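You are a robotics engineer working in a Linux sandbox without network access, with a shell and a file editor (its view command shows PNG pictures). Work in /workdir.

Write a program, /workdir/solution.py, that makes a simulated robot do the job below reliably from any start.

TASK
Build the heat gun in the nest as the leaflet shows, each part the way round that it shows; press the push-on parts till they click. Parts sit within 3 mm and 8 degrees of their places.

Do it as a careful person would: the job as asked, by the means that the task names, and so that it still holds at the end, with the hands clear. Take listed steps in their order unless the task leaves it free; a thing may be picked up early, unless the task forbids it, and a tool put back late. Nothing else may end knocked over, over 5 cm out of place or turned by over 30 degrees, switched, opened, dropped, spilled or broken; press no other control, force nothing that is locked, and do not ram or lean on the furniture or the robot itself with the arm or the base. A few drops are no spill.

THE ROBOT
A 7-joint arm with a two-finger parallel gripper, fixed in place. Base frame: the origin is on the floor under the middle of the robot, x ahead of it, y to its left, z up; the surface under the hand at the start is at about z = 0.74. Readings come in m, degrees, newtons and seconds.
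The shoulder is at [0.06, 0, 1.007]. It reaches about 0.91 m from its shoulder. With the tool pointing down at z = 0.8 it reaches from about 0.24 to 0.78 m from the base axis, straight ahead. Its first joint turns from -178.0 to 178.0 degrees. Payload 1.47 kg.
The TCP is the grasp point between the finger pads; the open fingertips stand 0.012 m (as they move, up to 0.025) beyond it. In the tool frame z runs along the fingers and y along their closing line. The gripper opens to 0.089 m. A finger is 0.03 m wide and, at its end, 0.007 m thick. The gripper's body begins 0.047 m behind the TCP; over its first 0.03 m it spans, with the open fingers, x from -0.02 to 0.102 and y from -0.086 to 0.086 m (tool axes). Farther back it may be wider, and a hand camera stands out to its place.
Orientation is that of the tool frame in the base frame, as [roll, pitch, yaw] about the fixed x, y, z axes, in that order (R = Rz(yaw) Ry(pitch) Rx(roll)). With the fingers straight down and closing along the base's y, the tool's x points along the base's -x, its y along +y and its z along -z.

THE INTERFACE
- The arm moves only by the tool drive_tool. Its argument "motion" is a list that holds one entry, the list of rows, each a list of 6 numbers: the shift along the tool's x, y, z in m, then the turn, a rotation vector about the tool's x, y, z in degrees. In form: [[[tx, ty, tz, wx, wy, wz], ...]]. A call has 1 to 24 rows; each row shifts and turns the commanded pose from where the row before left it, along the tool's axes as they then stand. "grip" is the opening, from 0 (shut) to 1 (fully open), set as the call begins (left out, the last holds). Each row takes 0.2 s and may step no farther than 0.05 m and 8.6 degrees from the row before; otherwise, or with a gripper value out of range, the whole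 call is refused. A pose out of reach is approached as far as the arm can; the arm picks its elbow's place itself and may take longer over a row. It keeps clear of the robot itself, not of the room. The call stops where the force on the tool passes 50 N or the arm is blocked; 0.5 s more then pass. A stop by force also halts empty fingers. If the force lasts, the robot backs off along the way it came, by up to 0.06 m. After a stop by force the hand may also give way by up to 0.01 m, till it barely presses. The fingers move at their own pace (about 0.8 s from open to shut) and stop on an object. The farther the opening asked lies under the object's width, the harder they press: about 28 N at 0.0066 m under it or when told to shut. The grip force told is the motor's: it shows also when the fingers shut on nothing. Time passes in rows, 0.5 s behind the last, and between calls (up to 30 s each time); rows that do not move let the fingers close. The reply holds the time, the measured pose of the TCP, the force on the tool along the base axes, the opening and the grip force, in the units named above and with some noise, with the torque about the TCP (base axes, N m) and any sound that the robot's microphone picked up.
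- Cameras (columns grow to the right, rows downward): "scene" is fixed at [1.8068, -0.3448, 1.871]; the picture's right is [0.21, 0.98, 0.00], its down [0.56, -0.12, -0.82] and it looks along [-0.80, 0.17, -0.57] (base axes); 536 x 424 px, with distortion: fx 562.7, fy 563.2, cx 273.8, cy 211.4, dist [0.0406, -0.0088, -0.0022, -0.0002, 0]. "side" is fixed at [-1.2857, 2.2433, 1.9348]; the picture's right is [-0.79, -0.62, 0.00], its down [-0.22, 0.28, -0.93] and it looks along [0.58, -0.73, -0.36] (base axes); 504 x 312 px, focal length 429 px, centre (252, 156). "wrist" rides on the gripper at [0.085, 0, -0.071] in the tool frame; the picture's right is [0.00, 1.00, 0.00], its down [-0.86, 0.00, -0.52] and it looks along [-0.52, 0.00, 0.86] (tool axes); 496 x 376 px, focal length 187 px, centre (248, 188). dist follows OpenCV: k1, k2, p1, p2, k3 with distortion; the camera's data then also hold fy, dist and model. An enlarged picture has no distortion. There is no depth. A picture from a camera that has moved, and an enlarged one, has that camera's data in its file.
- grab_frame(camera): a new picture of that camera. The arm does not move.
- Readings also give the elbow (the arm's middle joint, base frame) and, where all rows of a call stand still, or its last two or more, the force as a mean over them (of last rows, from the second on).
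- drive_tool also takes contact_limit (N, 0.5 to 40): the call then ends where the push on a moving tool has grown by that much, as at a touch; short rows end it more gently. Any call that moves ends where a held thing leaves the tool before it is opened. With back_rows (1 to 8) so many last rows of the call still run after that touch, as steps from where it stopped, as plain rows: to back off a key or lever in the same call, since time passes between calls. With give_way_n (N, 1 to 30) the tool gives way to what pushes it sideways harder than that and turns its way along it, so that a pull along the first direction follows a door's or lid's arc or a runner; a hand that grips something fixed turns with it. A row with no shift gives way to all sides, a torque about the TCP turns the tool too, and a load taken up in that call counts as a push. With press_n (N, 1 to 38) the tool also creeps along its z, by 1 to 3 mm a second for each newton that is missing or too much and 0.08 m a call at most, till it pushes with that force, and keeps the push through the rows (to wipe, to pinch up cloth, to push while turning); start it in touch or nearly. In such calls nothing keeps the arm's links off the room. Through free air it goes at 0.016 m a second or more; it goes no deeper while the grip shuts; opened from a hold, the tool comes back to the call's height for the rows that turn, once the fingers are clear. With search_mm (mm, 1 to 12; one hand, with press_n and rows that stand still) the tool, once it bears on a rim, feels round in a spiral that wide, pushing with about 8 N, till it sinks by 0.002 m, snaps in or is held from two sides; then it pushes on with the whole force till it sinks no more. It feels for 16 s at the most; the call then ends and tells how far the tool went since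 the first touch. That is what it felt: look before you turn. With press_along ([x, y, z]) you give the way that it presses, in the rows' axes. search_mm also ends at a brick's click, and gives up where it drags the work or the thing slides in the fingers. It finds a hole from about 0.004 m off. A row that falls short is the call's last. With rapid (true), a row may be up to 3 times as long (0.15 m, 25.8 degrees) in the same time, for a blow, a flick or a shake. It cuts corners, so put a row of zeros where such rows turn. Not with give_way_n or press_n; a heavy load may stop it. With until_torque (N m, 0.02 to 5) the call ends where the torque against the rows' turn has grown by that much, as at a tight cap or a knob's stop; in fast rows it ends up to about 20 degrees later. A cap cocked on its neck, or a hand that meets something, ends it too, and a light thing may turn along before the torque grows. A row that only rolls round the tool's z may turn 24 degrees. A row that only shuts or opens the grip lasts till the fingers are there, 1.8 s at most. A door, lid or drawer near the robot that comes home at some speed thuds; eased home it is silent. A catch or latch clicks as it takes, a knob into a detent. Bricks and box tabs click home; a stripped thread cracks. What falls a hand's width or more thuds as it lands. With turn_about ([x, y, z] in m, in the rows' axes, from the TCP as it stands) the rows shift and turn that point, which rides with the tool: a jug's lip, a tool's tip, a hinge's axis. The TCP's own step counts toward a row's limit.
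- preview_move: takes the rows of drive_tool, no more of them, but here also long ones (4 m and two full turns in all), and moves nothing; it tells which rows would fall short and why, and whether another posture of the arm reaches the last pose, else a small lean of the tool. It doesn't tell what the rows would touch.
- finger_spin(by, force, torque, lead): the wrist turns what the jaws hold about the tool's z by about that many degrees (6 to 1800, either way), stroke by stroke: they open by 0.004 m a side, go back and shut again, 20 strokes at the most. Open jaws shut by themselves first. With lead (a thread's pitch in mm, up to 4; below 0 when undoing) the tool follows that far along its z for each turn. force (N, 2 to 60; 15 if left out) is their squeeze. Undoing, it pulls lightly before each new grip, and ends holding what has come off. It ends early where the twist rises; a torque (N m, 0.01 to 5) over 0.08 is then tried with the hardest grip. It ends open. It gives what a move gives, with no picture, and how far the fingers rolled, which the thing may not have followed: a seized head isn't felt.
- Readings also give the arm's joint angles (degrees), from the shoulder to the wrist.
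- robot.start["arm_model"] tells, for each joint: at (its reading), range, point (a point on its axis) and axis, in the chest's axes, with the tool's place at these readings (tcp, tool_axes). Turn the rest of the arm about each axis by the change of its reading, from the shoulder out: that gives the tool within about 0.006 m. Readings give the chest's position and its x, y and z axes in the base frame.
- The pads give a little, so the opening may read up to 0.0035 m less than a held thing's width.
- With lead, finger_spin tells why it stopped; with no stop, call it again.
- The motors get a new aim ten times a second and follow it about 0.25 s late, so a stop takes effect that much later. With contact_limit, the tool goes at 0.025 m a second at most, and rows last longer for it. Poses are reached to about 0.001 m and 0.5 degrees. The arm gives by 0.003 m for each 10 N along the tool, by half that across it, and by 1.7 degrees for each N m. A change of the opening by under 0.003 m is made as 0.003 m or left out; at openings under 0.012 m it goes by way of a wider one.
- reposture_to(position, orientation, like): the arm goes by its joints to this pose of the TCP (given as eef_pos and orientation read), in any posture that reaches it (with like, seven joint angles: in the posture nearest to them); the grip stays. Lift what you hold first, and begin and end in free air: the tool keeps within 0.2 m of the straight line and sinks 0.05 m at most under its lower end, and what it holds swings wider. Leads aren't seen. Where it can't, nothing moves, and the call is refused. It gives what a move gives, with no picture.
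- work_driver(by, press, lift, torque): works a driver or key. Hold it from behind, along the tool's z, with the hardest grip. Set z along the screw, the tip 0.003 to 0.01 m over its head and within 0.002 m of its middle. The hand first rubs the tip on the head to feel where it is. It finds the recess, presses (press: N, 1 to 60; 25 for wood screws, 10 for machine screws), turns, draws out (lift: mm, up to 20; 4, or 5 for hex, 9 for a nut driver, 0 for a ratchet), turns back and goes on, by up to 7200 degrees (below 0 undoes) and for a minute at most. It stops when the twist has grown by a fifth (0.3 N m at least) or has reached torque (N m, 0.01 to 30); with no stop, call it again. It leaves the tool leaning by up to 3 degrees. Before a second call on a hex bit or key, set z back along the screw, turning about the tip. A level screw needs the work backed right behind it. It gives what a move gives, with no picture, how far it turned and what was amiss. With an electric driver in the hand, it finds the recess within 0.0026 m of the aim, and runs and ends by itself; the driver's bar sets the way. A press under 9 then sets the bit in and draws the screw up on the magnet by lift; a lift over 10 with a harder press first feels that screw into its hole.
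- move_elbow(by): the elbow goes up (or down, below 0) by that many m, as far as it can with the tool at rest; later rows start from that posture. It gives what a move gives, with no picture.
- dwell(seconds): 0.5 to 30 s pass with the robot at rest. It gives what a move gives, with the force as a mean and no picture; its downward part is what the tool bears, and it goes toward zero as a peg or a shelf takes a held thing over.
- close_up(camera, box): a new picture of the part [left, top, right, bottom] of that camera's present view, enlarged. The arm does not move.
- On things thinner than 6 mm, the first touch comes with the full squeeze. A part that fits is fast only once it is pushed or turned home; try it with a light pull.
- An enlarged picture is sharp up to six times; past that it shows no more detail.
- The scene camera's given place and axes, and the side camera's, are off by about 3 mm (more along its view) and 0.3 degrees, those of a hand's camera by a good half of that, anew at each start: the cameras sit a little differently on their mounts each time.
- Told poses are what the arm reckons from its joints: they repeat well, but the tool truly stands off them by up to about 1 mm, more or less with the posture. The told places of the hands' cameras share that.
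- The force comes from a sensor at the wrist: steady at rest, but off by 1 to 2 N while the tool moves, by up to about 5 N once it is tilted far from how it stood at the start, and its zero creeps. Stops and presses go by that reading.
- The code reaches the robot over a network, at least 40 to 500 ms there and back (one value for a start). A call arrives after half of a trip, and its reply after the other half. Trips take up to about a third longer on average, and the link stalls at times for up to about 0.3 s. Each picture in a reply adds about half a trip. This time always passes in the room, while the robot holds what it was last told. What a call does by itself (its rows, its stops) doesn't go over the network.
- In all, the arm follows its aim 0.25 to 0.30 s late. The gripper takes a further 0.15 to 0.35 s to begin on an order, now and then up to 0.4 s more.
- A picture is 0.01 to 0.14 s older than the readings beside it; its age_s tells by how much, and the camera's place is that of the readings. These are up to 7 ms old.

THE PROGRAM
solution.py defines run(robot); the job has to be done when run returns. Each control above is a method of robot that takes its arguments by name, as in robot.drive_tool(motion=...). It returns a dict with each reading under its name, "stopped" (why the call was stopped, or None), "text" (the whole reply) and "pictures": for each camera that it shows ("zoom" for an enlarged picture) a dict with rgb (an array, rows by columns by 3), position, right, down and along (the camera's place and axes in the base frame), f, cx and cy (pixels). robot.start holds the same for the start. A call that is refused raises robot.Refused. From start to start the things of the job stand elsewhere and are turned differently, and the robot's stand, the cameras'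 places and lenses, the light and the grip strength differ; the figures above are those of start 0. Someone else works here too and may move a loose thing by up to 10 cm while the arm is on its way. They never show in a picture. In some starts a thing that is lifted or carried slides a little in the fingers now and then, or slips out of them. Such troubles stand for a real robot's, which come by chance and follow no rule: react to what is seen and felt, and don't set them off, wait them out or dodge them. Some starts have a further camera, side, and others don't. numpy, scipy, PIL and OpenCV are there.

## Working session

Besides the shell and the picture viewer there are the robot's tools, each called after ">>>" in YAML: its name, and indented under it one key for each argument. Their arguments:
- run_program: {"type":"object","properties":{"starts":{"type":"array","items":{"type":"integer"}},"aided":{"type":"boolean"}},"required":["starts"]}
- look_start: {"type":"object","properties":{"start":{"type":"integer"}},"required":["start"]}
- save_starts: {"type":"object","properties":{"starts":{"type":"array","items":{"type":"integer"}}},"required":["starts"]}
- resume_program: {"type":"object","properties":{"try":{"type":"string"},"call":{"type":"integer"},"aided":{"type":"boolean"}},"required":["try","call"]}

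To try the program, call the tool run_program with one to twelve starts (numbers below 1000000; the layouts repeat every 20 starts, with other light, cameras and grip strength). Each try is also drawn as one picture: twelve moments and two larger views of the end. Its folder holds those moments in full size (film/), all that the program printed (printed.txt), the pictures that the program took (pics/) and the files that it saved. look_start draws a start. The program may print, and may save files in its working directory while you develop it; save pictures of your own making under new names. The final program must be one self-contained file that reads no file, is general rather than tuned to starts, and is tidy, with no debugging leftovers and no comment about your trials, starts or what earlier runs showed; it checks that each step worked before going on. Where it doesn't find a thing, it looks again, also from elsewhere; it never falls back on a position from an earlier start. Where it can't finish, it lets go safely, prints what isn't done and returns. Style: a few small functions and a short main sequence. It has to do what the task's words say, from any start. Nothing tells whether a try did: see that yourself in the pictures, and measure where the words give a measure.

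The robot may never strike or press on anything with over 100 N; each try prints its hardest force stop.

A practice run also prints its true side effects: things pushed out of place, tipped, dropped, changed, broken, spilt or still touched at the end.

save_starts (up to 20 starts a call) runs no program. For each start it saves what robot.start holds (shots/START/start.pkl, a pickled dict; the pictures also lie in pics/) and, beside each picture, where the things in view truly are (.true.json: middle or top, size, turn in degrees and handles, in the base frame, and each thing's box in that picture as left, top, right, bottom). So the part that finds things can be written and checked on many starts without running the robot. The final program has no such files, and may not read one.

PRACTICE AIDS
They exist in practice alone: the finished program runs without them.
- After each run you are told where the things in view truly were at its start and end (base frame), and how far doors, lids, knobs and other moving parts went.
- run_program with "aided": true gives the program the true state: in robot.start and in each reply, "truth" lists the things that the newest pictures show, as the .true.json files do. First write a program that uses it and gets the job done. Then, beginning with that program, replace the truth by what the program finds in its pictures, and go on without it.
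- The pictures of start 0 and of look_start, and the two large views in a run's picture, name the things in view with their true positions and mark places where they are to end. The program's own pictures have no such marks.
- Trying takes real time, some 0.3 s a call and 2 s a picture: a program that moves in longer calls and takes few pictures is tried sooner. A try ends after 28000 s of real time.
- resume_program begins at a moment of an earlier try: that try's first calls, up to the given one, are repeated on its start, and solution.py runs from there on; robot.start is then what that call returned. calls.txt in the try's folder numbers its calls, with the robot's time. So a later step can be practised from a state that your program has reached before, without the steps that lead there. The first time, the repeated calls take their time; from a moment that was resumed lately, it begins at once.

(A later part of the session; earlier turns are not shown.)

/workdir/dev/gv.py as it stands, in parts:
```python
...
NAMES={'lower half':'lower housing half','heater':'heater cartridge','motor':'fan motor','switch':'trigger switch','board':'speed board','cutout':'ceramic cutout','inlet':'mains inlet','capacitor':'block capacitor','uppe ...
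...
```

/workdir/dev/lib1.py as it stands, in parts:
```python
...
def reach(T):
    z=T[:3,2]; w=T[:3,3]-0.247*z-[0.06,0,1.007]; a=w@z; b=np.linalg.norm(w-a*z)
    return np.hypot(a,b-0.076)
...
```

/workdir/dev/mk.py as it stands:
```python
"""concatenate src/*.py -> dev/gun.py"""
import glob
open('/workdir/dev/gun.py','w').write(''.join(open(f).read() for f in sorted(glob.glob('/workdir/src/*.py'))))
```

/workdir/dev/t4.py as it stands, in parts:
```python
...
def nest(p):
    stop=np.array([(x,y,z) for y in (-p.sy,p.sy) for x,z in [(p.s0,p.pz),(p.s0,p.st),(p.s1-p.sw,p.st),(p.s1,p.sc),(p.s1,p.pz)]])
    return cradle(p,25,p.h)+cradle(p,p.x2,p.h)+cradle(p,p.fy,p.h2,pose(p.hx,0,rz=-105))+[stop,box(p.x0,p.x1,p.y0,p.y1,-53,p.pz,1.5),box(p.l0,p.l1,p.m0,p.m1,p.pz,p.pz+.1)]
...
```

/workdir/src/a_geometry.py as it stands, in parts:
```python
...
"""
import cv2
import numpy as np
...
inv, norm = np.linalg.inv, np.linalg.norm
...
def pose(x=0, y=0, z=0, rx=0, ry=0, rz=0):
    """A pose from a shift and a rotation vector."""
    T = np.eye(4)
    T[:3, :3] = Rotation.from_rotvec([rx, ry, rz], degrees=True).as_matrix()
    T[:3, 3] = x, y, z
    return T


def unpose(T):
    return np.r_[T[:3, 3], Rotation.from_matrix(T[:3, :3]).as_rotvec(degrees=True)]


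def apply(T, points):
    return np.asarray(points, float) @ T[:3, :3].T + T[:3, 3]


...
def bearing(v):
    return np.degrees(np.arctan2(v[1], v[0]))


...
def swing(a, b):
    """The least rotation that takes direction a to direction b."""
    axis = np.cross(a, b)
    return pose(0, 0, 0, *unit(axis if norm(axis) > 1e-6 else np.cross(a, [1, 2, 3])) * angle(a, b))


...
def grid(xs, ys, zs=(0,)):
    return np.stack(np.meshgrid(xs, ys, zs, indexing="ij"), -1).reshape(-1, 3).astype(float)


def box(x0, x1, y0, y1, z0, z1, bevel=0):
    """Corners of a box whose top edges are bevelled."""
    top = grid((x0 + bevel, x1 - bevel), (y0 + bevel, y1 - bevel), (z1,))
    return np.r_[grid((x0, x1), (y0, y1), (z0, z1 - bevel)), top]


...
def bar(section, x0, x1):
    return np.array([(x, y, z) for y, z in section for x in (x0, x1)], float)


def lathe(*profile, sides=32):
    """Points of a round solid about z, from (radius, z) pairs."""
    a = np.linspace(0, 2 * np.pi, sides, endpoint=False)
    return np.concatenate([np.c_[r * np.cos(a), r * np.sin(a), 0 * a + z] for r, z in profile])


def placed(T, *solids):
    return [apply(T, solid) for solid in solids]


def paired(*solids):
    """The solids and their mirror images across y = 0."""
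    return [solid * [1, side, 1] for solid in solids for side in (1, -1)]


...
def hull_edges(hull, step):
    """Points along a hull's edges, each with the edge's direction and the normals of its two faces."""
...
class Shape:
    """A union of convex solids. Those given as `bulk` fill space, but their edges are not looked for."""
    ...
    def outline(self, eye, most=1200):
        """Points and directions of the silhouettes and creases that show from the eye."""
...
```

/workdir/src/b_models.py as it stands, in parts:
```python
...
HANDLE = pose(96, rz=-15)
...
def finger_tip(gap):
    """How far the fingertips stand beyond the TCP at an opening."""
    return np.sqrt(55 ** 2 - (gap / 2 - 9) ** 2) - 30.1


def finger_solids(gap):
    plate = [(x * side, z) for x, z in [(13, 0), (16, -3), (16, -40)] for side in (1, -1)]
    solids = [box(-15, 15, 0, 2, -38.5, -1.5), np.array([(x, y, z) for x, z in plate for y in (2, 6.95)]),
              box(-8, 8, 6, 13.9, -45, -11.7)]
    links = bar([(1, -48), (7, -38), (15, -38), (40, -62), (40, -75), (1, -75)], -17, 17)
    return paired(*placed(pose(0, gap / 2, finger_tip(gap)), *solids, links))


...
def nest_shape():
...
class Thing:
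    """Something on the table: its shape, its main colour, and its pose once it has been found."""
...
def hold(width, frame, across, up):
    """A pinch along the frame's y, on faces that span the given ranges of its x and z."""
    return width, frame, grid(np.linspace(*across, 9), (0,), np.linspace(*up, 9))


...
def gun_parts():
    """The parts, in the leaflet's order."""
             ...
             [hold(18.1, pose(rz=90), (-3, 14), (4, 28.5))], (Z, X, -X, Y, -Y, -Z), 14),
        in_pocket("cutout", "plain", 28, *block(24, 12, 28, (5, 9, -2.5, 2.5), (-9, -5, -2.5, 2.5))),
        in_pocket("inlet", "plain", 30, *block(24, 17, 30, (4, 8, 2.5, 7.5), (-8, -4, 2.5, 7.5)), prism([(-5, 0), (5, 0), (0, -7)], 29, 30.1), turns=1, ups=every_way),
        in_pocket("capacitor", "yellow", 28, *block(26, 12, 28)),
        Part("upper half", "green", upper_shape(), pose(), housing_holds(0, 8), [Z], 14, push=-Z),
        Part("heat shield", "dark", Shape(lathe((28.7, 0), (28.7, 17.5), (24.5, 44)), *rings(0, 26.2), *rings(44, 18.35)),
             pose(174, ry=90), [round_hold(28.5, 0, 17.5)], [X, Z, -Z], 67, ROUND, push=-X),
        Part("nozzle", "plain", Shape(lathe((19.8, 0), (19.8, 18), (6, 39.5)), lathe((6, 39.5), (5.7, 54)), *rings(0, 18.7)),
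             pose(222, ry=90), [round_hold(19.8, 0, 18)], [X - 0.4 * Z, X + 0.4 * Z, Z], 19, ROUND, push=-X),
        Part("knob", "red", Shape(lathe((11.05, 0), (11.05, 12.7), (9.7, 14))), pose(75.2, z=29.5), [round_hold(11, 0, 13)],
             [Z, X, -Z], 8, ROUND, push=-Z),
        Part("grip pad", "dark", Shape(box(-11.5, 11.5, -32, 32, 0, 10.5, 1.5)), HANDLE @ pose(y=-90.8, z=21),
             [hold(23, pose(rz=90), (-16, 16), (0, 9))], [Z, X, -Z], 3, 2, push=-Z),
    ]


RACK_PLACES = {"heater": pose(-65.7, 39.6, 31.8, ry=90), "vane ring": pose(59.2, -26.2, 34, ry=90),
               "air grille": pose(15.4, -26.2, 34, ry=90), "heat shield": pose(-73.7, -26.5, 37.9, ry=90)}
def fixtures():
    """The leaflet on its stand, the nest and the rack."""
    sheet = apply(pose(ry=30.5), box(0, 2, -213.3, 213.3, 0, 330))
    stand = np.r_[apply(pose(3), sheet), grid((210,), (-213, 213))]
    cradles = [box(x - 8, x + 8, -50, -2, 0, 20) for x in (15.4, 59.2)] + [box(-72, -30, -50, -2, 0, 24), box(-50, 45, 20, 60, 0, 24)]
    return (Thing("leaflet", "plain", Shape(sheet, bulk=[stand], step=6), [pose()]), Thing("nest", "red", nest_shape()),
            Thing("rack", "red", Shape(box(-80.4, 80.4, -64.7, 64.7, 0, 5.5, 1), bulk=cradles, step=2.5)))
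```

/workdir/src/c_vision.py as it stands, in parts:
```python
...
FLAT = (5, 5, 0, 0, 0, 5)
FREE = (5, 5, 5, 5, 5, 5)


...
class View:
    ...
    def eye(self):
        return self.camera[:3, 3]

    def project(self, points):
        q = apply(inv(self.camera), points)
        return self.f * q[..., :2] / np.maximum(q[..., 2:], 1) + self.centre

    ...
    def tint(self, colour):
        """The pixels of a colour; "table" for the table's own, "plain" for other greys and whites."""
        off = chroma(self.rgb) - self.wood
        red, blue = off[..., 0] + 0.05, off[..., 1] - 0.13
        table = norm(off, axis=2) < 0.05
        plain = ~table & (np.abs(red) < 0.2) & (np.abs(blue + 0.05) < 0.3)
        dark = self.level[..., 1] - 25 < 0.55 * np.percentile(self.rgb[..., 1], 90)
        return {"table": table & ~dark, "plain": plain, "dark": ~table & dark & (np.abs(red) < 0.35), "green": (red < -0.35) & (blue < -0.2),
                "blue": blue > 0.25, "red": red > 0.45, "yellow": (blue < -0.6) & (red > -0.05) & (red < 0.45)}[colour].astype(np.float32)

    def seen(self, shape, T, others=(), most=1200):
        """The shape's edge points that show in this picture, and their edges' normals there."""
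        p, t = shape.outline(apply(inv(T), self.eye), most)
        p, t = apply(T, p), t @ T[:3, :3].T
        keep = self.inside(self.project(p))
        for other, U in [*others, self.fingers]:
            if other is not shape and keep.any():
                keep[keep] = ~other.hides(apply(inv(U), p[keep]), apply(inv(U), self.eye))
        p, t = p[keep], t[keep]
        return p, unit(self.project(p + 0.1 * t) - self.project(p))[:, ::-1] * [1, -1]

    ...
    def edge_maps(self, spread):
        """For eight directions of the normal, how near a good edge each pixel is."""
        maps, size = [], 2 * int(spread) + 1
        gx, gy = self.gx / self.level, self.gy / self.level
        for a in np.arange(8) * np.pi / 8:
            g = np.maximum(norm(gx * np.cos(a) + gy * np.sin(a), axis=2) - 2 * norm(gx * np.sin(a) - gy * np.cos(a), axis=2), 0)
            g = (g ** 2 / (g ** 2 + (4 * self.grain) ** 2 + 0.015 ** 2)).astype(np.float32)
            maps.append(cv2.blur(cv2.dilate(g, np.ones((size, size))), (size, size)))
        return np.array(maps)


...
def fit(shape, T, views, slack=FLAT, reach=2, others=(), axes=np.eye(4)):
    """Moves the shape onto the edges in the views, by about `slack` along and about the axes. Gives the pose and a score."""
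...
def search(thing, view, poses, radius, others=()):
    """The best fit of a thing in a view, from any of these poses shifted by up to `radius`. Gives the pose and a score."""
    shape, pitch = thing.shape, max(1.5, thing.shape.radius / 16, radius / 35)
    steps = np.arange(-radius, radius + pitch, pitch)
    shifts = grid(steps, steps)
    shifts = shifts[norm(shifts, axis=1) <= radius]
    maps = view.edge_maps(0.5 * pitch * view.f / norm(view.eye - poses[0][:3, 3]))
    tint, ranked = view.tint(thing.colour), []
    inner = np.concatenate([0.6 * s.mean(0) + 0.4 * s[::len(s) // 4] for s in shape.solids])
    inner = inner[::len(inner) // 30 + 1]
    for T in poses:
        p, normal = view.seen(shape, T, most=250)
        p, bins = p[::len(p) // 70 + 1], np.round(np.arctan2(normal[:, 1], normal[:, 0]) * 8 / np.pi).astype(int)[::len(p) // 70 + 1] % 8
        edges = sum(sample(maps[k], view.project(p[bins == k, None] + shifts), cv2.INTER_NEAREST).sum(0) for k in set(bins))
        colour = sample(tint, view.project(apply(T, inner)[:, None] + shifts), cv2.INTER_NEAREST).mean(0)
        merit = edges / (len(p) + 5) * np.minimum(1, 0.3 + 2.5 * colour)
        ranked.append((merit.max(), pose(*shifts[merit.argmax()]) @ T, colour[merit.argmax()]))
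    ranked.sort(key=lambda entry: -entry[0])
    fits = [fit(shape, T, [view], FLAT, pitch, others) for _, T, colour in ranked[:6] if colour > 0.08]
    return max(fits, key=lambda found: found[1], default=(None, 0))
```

```bash
cd /workdir/src && python - <<'E'
import re
def sub(f,a,b):
    s=open(f).read(); assert a in s,(f,a); open(f,'w').write(s.replace(a,b))
sub('a_geometry.py','a = np.linspace(0, 2 * np.pi, sides, endpoint=False)','a = (np.arange(sides) + 0.5) * 2 * np.pi / sides')
sub('b_models.py','[X - 0.4 * Z, X + 0.4 * Z, Z]','[X - 0.4 * Z, Z]')
sub('b_models.py','np.linspace(*across, 9), (0,), np.linspace(*up, 9)','np.linspace(*across, 13), (0,), np.linspace(*up, 13)')
sub('b_models.py','''    return (Thing("leaflet", "plain", Shape(sheet, bulk=[stand], step=6), [pose()]), Thing("nest", "red", nest_shape()),
            Thing("rack", "red", Shape(box(-80.4, 80.4, -64.7, 64.7, 0, 5.5, 1), bulk=cradles, step=2.5)))''','''    return (Thing("leaflet", "plain", Shape(sheet, bulk=[stand], step=6), [pose()]), Thing("nest", "brown", nest_shape()),
            Thing("rack", "brown", Shape(box(-80.4, 80.4, -64.7, 64.7, 0, 5.5, 1), bulk=cradles, step=2.5)))''')
sub('c_vision.py','''"blue": blue > 0.25, "red": red > 0.45, "yellow"''','''"blue": blue > 0.25, "red": red > 0.45, "brown": red > 0.3, "yellow"''')
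sub('c_vision.py','''    def seen(self, shape''','''    def on_level(self, uv, z):
        """The points at height z that show at these pixel positions."""
        rays = np.c_[(uv - self.centre) / self.f, np.ones(len(uv))] @ self.camera[:3, :3].T
        return self.eye + rays * (z - self.eye[2]) / np.minimum(rays[:, 2:], -0.05)

    def silhouette(self, shape, T):
        mask = np.zeros(self.rgb.shape[:2], np.uint8)
        for solid in placed(T, *shape.solids):
            uv = np.clip(self.project(solid), -9000, 9000).round().astype(np.int32)
            if (apply(inv(self.camera), solid)[:, 2] > 0).any():
                cv2.fillConvexPoly(mask, cv2.convexHull(uv), 1)
        return mask

    def seen(self, shape''')
sub('c_vision.py','''        gx, gy = self.gx / self.level, self.gy / self.level
''','''        table = cv2.GaussianBlur(cv2.medianBlur(self.tint("table"), 5), (0, 0), 1.5)
        gx, gy = self.gx / self.level, self.gy / self.level
        tx, ty = (cv2.Sobel(table, cv2.CV_32F, i, 1 - i, scale=1 / 8) for i in (1, 0))
''')
sub('c_vision.py','''            g = (g ** 2 / (g ** 2 + (4 * self.grain) ** 2 + 0.015 ** 2)).astype(np.float32)
''','''            border = np.maximum(np.abs(tx * np.cos(a) + ty * np.sin(a)) - 2 * np.abs(tx * np.sin(a) - ty * np.cos(a)), 0)
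            g = (g ** 2 / (g ** 2 + (4 * self.grain) ** 2 + 0.015 ** 2) + 3 * border).astype(np.float32)
''')
sub('c_vision.py','max(1.5, thing.shape.radius / 16, radius / 35)','max(1.5, min(7, thing.shape.radius / 20), radius / 40)')
sub('c_vision.py','''    fits = [fit(shape, T, [view], FLAT, pitch, others) for _, T, colour in ranked[:6] if colour > 0.08]
    return max(fits, key=lambda found: found[1], default=(None, 0))
''','''    fits = [fit(shape, T, [view], FLAT, 0.8 * pitch, others) for _, T, colour in ranked[:6] if colour > 0.03]
    fits = [(T, score) for T, score in fits if colour_share(thing, T, view) > LEAST_SHARE[thing.colour]]
    return max(fits, key=lambda found: found[1], default=(None, 0))


def colour_share(thing, T, view):
    """How much of the thing's silhouette has its main colour."""
    mask = view.silhouette(thing.shape, T) > view.silhouette(*view.fingers)
    return view.tint(thing.colour)[mask].sum() / (mask.sum() + 1)


def table_outline(views, z):
    """The corners of the table top, as far as the views show it."""
    points = []
    for view in views:
        table = cv2.erode(cv2.medianBlur(view.tint("table"), 5), np.ones((25, 25)), borderValue=0)
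        points += [view.on_level(np.argwhere(cv2.dilate(table, np.ones((21, 21)))[::3, ::3])[:, ::-1] * 3, z)]
    points = np.concatenate(points)
    return points[ConvexHull(points[:, :2]).vertices]


def blobs(view, outline, known):
    """What shows on the table besides the known things: each patch's middle, radius and area."""
    pixels = np.argwhere(np.ones(view.rgb.shape[:2]))[:, ::-1]
    points, sides = view.on_level(pixels, outline[0, 2]), ConvexHull(outline[:, :2]).equations
    on_table = (points[:, :2] @ sides[:, :2].T + sides[:, 2]).max(1).reshape(view.rgb.shape[:2]) < -3
    scale = norm(view.eye - view.on_level(np.array([view.rgb.shape[1::-1]]) / 2, outline[0, 2])) / view.f
    explained = sum(view.silhouette(*entry) for entry in [*known, view.fingers])
    mask = on_table & (view.tint("table") == 0) & (cv2.dilate(explained, np.ones((2 * int(6 / scale) + 1,) * 2)) == 0)
    mask = cv2.morphologyEx(mask.astype(np.uint8), cv2.MORPH_OPEN, np.ones((int(4 / scale) + 1,) * 2))
    count, labels = cv2.connectedComponents(mask)
    for label in range(1, count):
        patch = view.on_level(pixels[labels.ravel() == label], outline[0, 2] + 12)
        if len(patch) * scale ** 2 > 90:
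            yield patch.mean(0), norm(patch - patch.mean(0), axis=1).max(), len(patch) * scale ** 2
''')
sub('c_vision.py','''FREE = (5, 5, 5, 5, 5, 5)
''','''LEAST_SHARE = {"plain": 0.15, "dark": 0.4, "green": 0.3, "blue": 0.05, "red": 0.4, "brown": 0.04, "yellow": 0.4}
''')
E
cat > d_planning.py <<'E'


# ---------------------------------------------------------------- planning

DOWN = pose(rx=180)
MARGINS = (0.5, 1, 2, 4, 7)
Move = namedtuple("Move", "merit pick grasp width spread goal short")


def cloud(solid, step):
    """Points all over a convex solid's surface."""
    hull = ConvexHull(solid)
    points = grid(*[np.linspace(a, b, int((b - a) / step) + 2) for a, b in zip(solid.min(0), solid.max(0))])
    depth = (points @ hull.equations[:, :3].T + hull.equations[:, 3]).max(1)
    return np.r_[solid, points[(depth < 0.01) & (depth > -0.6 * step)], [edge[0] for edge in hull_edges(hull, step)]]


BODY = np.concatenate([cloud(solid, 11) for solid in (
    np.r_[box(-22, 22, -52, 52, -50, -44), box(-36, 36, -58, 58, -120, -110)], lathe((48, -110), (52, -290), sides=8),
    box(68, 112, -20, 20, -108, -58), bar([(-9, -125), (9, -125), (9, -85), (-9, -85)], 30, 80))])
FINGER = np.concatenate([cloud(solid, step) for solid, step in zip(finger_solids(0)[::2], (2.4, 2.4, 3.5, 7))]) - finger_tip(0) * Z


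@lru_cache(maxsize=64)
def hand(gap):
    """Points on the hand at an opening, in the tool's frame."""
    return np.concatenate([*paired(FINGER + [0, gap / 2, finger_tip(gap)]), BODY])


class Relief:
    """A height map of the things around a place, and copies of it that are widened by each of MARGINS."""
    CELL, SIZE = 0.5, 1300

    def __init__(self, place, floor, things):
        self.corner = place[:2] - self.CELL * self.SIZE / 2
        height = np.full((self.SIZE, self.SIZE), floor, np.float32)
        for shape, T in things:
            for solid, planes in zip(placed(T, *shape.solids), shape.faces):
                self.add(height, solid, planes @ inv(T))
        self.layers = []
        for cells in np.diff(np.r_[0, MARGINS]) / self.CELL:
            height = cv2.dilate(height, cv2.getStructuringElement(cv2.MORPH_ELLIPSE, (2 * int(cells) + 1,) * 2))
            self.layers.append(height)

    def cells(self, points):
        return np.clip((points[:, :2] - self.corner) / self.CELL + 0.5, 0, self.SIZE - 1).astype(int).T

    def add(self, height, solid, planes):
        (i0, j0), (i1, j1) = self.cells(solid).min(1), self.cells(solid).max(1) + 1
        x, y = self.corner[0] + self.CELL * np.arange(i0, i1)[:, None], self.corner[1] + self.CELL * np.arange(j0, j1)
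        top, bottom = np.inf, -np.inf
        for a, b, c, d in planes:
            if c > -1e-4:
                top = np.minimum(top, -(a * x + b * y + d) / max(c, 1e-4))
            else:
                bottom = np.maximum(bottom, -(a * x + b * y + d) / c)
        height[i0:i1, j0:j1] = np.maximum(height[i0:i1, j0:j1], np.where(top >= bottom, top, 0))

    def room(self, points, above=0.8):
        """The widest of MARGINS that the points keep from everything that rises to within `above` of them, or 0."""
        i, j = self.cells(points)
        return max([0, *takewhile(lambda margin: (points[:, 2] - above > self.layers[MARGINS.index(margin)][i, j]).all(), MARGINS)])


def posture(tool, shoulder):
    """The tool's lean (two rotation-vector parts) and its twist, both seen from the shoulder's bearing."""
    local = pose(rz=-bearing(tool[:3, 3] - shoulder)) @ tool @ DOWN
    lean = swing(Z, local[:3, 2])
    return np.r_[unpose(lean)[3:5], bearing((inv(lean) @ local)[:3, 0])]


def from_posture(place, lean_and_twist, shoulder):
    rx, ry, twist = lean_and_twist
    return pose(*place, rz=bearing(place - shoulder)) @ pose(rx=rx, ry=ry) @ pose(rz=twist) @ DOWN


def strain(tool, shoulder):
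    """How awkward a tool pose is for the arm; infinite if it is out of reach."""
    along, wrist = tool[:3, 2], apply(tool, [0, 0, -247]) - shoulder
    stretch = np.hypot(wrist @ along, norm(np.cross(wrist, along)) - 76)
    if along[2] > -0.42 or stretch > 638 or norm(wrist[:2]) < 185:
        return np.inf
    sideways, outward, twist = posture(tool, shoulder)
    if abs(twist) > 168 - 0.6 * abs(sideways):
        return np.inf
    return 0.06 * np.hypot(sideways, outward) + 0.003 * abs(twist) + 0.03 * max(0, stretch - 600)


def pinches(part, width, turned, patch):
    """The good ways to shift a tool that is turned like this over a hold's faces, as (quality, grasp), best first."""
    points, centre, tip = apply(inv(turned), patch), apply(inv(turned), part.shape.centre), finger_tip(width)
    x, z = points[:, 0], points[:, 2]
    shifts = grid(np.arange(x.min() - 11, x.max() + 11, 1.5), (0,), z.min() - tip + np.r_[5:32:1.0])
    across, behind = 15 - np.abs(x - shifts[:, :1]), tip - 1.5 + shifts[:, 2:] - z
    depth = np.minimum(np.minimum(across, behind), np.minimum(37 - behind, (across + behind - 2) * 0.7))
    touch = (depth > 0.3) / np.maximum((depth > 0.3).sum(1, keepdims=True), 1)
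    middle = touch @ points
    span = np.sqrt(12 * np.maximum(touch @ (points ** 2).sum(1) - (middle ** 2).sum(1), 0))
    quality = np.minimum(depth.max(1), 10) + 0.3 * np.minimum(span, 22) - 0.04 * norm(middle - centre, axis=1) - 0.03 * np.abs(middle[:, 0] - shifts[:, 0])
    order = [i for i in np.argsort(-quality) if depth[i].max() > 3]
    return zip(quality[order], shifts[order])


def release_cost(tool, width, relief, way_in, path, shorts):
    """The cost of opening the hand at this pose, or a little short of it, and how far short."""
    best = np.inf, 0
    for short in shorts:
        room = MARGINS[-1]
        for back, gap in [(short, width), (short, open_gap(width, 2))] + [(back, width) for back in path]:
            room = room and min(room, relief.room(apply(tool, hand(gap)) - back * way_in))
        if room:
            best = min(best, (0.7 * short + 2.5 / room, short))
    return best


def open_gap(width, spread):
    return max(width + 2 * spread, 12.6)


def plan_move(part, goals, release, around, shoulder):
    """The best grasp that takes a part from where it is to one of the goals; release(tool, width) gives the cost there."""
    own, best = Relief(part.centre, 0, [(part.shape, part.pose)]), Move(-np.inf, *[None] * 6)

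    def options(poses, tool):
        costs = [(strain(T @ tool, shoulder), i) for i, T in enumerate(poses) if T[2] @ tool[:, 2] < -0.42 and abs(T[2] @ tool[:, 1]) < 0.3]
        return [(cost + 8 * abs(poses[i][2] @ tool[:, 1]), poses[i]) for cost, i in sorted(costs) if cost < np.inf]

    def pick_cost(tool, width):
        rooms = [(min(around.room(apply(tool, hand(gap)), 1.2) for gap in (width, open_gap(width, spread))), spread) for spread in (6, 2.5)]
        return min([(5 / room + 3 / spread, spread) for room, spread in rooms if room] or [(np.inf, 0)])

    sources, ways = [part.pose @ T for T in part.alike], []
    for (width, frame, patch), tilt, flip in product(part.holds, range(0, 360, 10), (0, 180)):
        turned = frame @ pose(ry=tilt) @ pose(rz=flip)
        ends = options(goals, turned)
        starts = ends and options(sources, turned)
        if starts:
            ways.append((min(c for c, _ in starts) + min(c for c, _ in ends), width, turned, apply(frame, patch), starts, ends))
    for least, width, turned, patch, starts, ends in sorted(ways, key=lambda way: way[0]):
        for quality, shift in pinches(part, width, turned, patch):
            if quality - least - 1.6 < best.merit + 0.2:
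                break
            grasp = turned @ pose(*shift)
            if not own.room(apply(starts[0][1] @ grasp, hand(width + 3))) or apply(starts[0][1] @ grasp, hand(width))[:, 2].min() < around.layers[0].min() + 1.2:
                continue
            (end, short), awkward, goal = min(((release(T @ grasp, width), cost, T) for cost, T in ends[:4]), key=lambda e: e[0][0] + e[1])
            for cost, source in starts:
                if quality - end - awkward - cost - 1.2 > best.merit:
                    start, spread = pick_cost(source @ grasp, width)
                    merit = quality - end - awkward - start - cost
                    if merit > best.merit and max(strain(T @ grasp, shoulder) for T in (source, goal)) < np.inf:
                        best = Move(merit, source, grasp, width, spread, goal, short)
    return best if best.width else None
E
sed -i 's/^import cv2$/from collections import namedtuple\nfrom functools import lru_cache\nfrom itertools import product, takewhile\n\nimport cv2/' a_geometry.py
cd ../dev; cat > t11.py <<'E'
from gv import *
import sys
parts=gun_parts(); leaf,nest,rack=fixtures(); SH=np.array([60,0,1007.])
print(len(hand(20)),len(BODY))
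nest.pose=pose(515.05,194.45,793,rz=-90.07)@pose(-4.04); rack.pose=pose(577.6,-314.2,740,rz=-79.3); leaf.pose=pose(725,86,740,rz=-3)
s=15
for p in parts:
    if p.name in RACK_PLACES: p.pose=rack.pose@RACK_PLACES[p.name]; continue
    t=tr.T[NAMES.get(p.name,p.name)].get(s,dict(centre=(.343,-.327),yaw=0)); r=p.rests[0]; c=apply(r,(p.shape.corners.min(0)+p.shape.corners.max(0))/2)
    p.pose=pose(t['centre'][0]*1000,t['centre'][1]*1000,740,rz=t['yaw'])@pose(*-c[:2])@r
for p in parts:
    if p.name=='fan wheel': p.pose=pose(400,-100,740,rz=-80)@p.rests[1]
    t=time.time(); others=[(q.shape,q.pose) for q in parts+[leaf,nest,rack] if q is not p]
    around=Relief(p.centre,740,others); there=Relief(apply(nest.pose@p.seat,p.shape.centre),740,others); t1=time.time()-t
    way=nest.pose[:3,:3]@(-Z if p.push is None else p.push)
    path=[p.depth/2,p.depth+3] if abs(way[2])<.5 else []
    m=plan_move(p,[nest.pose@p.seat@a for a in p.alike],lambda T,w:release_cost(T,w,there,way,path,[0,2,4,6]),around,SH)
    if m:
        U=inv(nest.pose)@m.goal@m.grasp; tip=apply(U,[0,0,finger_tip(m.width)])
        print(f'{p.name:11s} {t1:.1f} {time.time()-t:.1f}s merit {m.merit:.1f} w{m.width} spread {m.spread} short {m.short} tip',tip,'H',apply(inv(HANDLE),tip)[:2],'z',U[:3,2],'x',U[:3,0],'pick',posture(m.pick@m.grasp,SH).round(),release_cost(m.goal@m.grasp,m.width,there,way,path,[m.short])[0])
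    else: print(p.name,'NONE',time.time()-t)
    p.pose=nest.pose@p.seat
E
python t11.py
```

```text
Still running in the background as job /tmp/bash_jobs.1000/5c45d2aa816d (pid 2131).
```

```bash
cat /tmp/bash_jobs.1000/5c45d2aa816d/stdout | tail -40; cat /tmp/bash_jobs.1000/5c45d2aa816d/stderr | tail; cd /workdir; ls; wc -l src/*
```

```text
4792 1076
lower half  0.2 0.4s merit 14.4 w42 spread 6 short 0 tip [ 81.89 -52.64 -20.  ] H [  0.  -54.5] z [ 0.  0. -1.] x [0.26 0.97 0.  ] pick [-0.  0.  2.] 0.35714285714285715
heater      0.1 84.8s merit 7.6 w34.9 spread 6 short 0 tip [212.25   0.    -6.  ] H [112.29  30.09] z [ 0.  0. -1.] x [1. 0. 0.] pick [ -0.   0. -48.] 0.35714285714285715
vane ring   0.2 224.3s merit 10.4 w8 spread 6 short 2 tip [ 98.15 -16.32   8.32] H [  6.3  -15.21] z [ 0. -0. -1.] x [ 0.  1. -0.] pick [-0.  0. 49.] 3.9
motor       0.1 12.0s merit 2.4 w27.8 spread 6 short 6 tip [80.05 -0.   -1.63] H [-15.41  -4.13] z [ 0.77  0.   -0.64] x [-0.64 -0.   -0.77] pick [  5. -40.   6.] 5.449999999999999
fan wheel   0.1 229.0s merit 9.6 w16 spread 6 short 0 tip [39. -0. 15.] H [-55.06 -14.75] z [ 0.  0. -1.] x [-0.  1.  0.] pick [-0.  0. 25.] 0.35714285714285715
air grille  0.1 4.4s merit 14.2 w6 spread 6 short 0 tip [ 6.65  0.18 -5.68] H [-86.35 -22.95] z [ 0. -0. -1.] x [ 0.  1. -0.] pick [-0.  0. 45.] 0.625
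trigger     0.1 1.3s merit 10.5 w30.2 spread 6 short 2 tip [ 98.66 -72.98  -0.5 ] H [ 21.46 -69.8 ] z [ 0. -0. -1.] x [-0.97  0.26 -0.  ] pick [ 0. -0. 10.] 2.025
switch      0.1 9.5s merit 11.8 w26 spread 6 short 2 tip [ 65.58 -63.28  -0.5 ] H [-13. -69.] z [ 0. -0. -1.] x [-0.97  0.26 -0.  ] pick [-0.  0.  6.] 2.025
board       0.1 2.0s merit 9.1 w18.1 spread 6 short 0 tip [  68.85 -101.31    3.12] H [   0.   -104.88] z [-0.04 -0.17 -0.98] x [ 0.25  0.95 -0.17] pick [ -4.  -9. 158.] 1.25
cutout      0.1 21.4s merit 8.8 w24 spread 6 short 2 tip [ 86.27 -36.32  -0.5 ] H [  0.  -37.6] z [ 0.  0. -1.] x [0.26 0.97 0.  ] pick [-0.  0. 66.] 3.9
inlet       0.1 0.5s merit 14.2 w17 spread 6 short 0 tip [  55.77 -152.07   -0.5 ] H [   0.5 -157.3] z [ 0. -0. -1.] x [-0.97  0.26 -0.  ] pick [ -0.   0. -67.] 0.625
capacitor   0.1 37.1s merit 5.4 w26 spread 6 short 2 tip [  58.11 -141.41   -0.5 ] H [   0.  -146.4] z [ 0.  0. -1.] x [0.26 0.97 0.  ] pick [-0.  0. 57.] 6.4
upper half  0.1 6.9s merit 6.7 w58 spread 6 short 0 tip [46.5  0.   2. ] H [-47.81 -12.81] z [ 0.  0. -1.] x [1. 0. 0.] pick [-0.  0. 47.] 0.625
heat shield 0.1 8.0s merit 11.3 w57.0 spread 6 short 0 tip [191.5   0.  -12. ] H [92.25 24.72] z [ 0.  0. -1.] x [1. 0. 0.] pick [ -0.   0. -51.] 1.25
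nozzle      0.2 5.5s merit 11.0 w39.6 spread 6 short 0 tip [236.5   0.  -12. ] H [135.71  36.36] z [ 0.  0. -1.] x [1. 0. 0.] pick [ 18.  11. -59.] 1.25
knob        0.1 0.9s merit 10.8 w22 spread 6 short 0 tip [75.33 -0.48 31.5 ] H [-19.84  -5.82] z [-0.  0. -1.] x [-0.26  0.97  0.  ] pick [-0.  0.  4.] 0.35714285714285715
grip pad    0.1 3.8s merit 10.3 w23 spread 6 short 0 tip [ 72.5  -87.71  23.  ] H [  0.  -90.8] z [-0. -0. -1.] x [ 0.26  0.97 -0.  ] pick [-0.  0. 23.] 0.35714285714285715
dev
ph15
ph15b
pics
runs
shots
solution.py
src
start0
sv
v
  148 src/a_geometry.py
  199 src/b_models.py
  216 src/c_vision.py
  153 src/d_planning.py
  716 total
```

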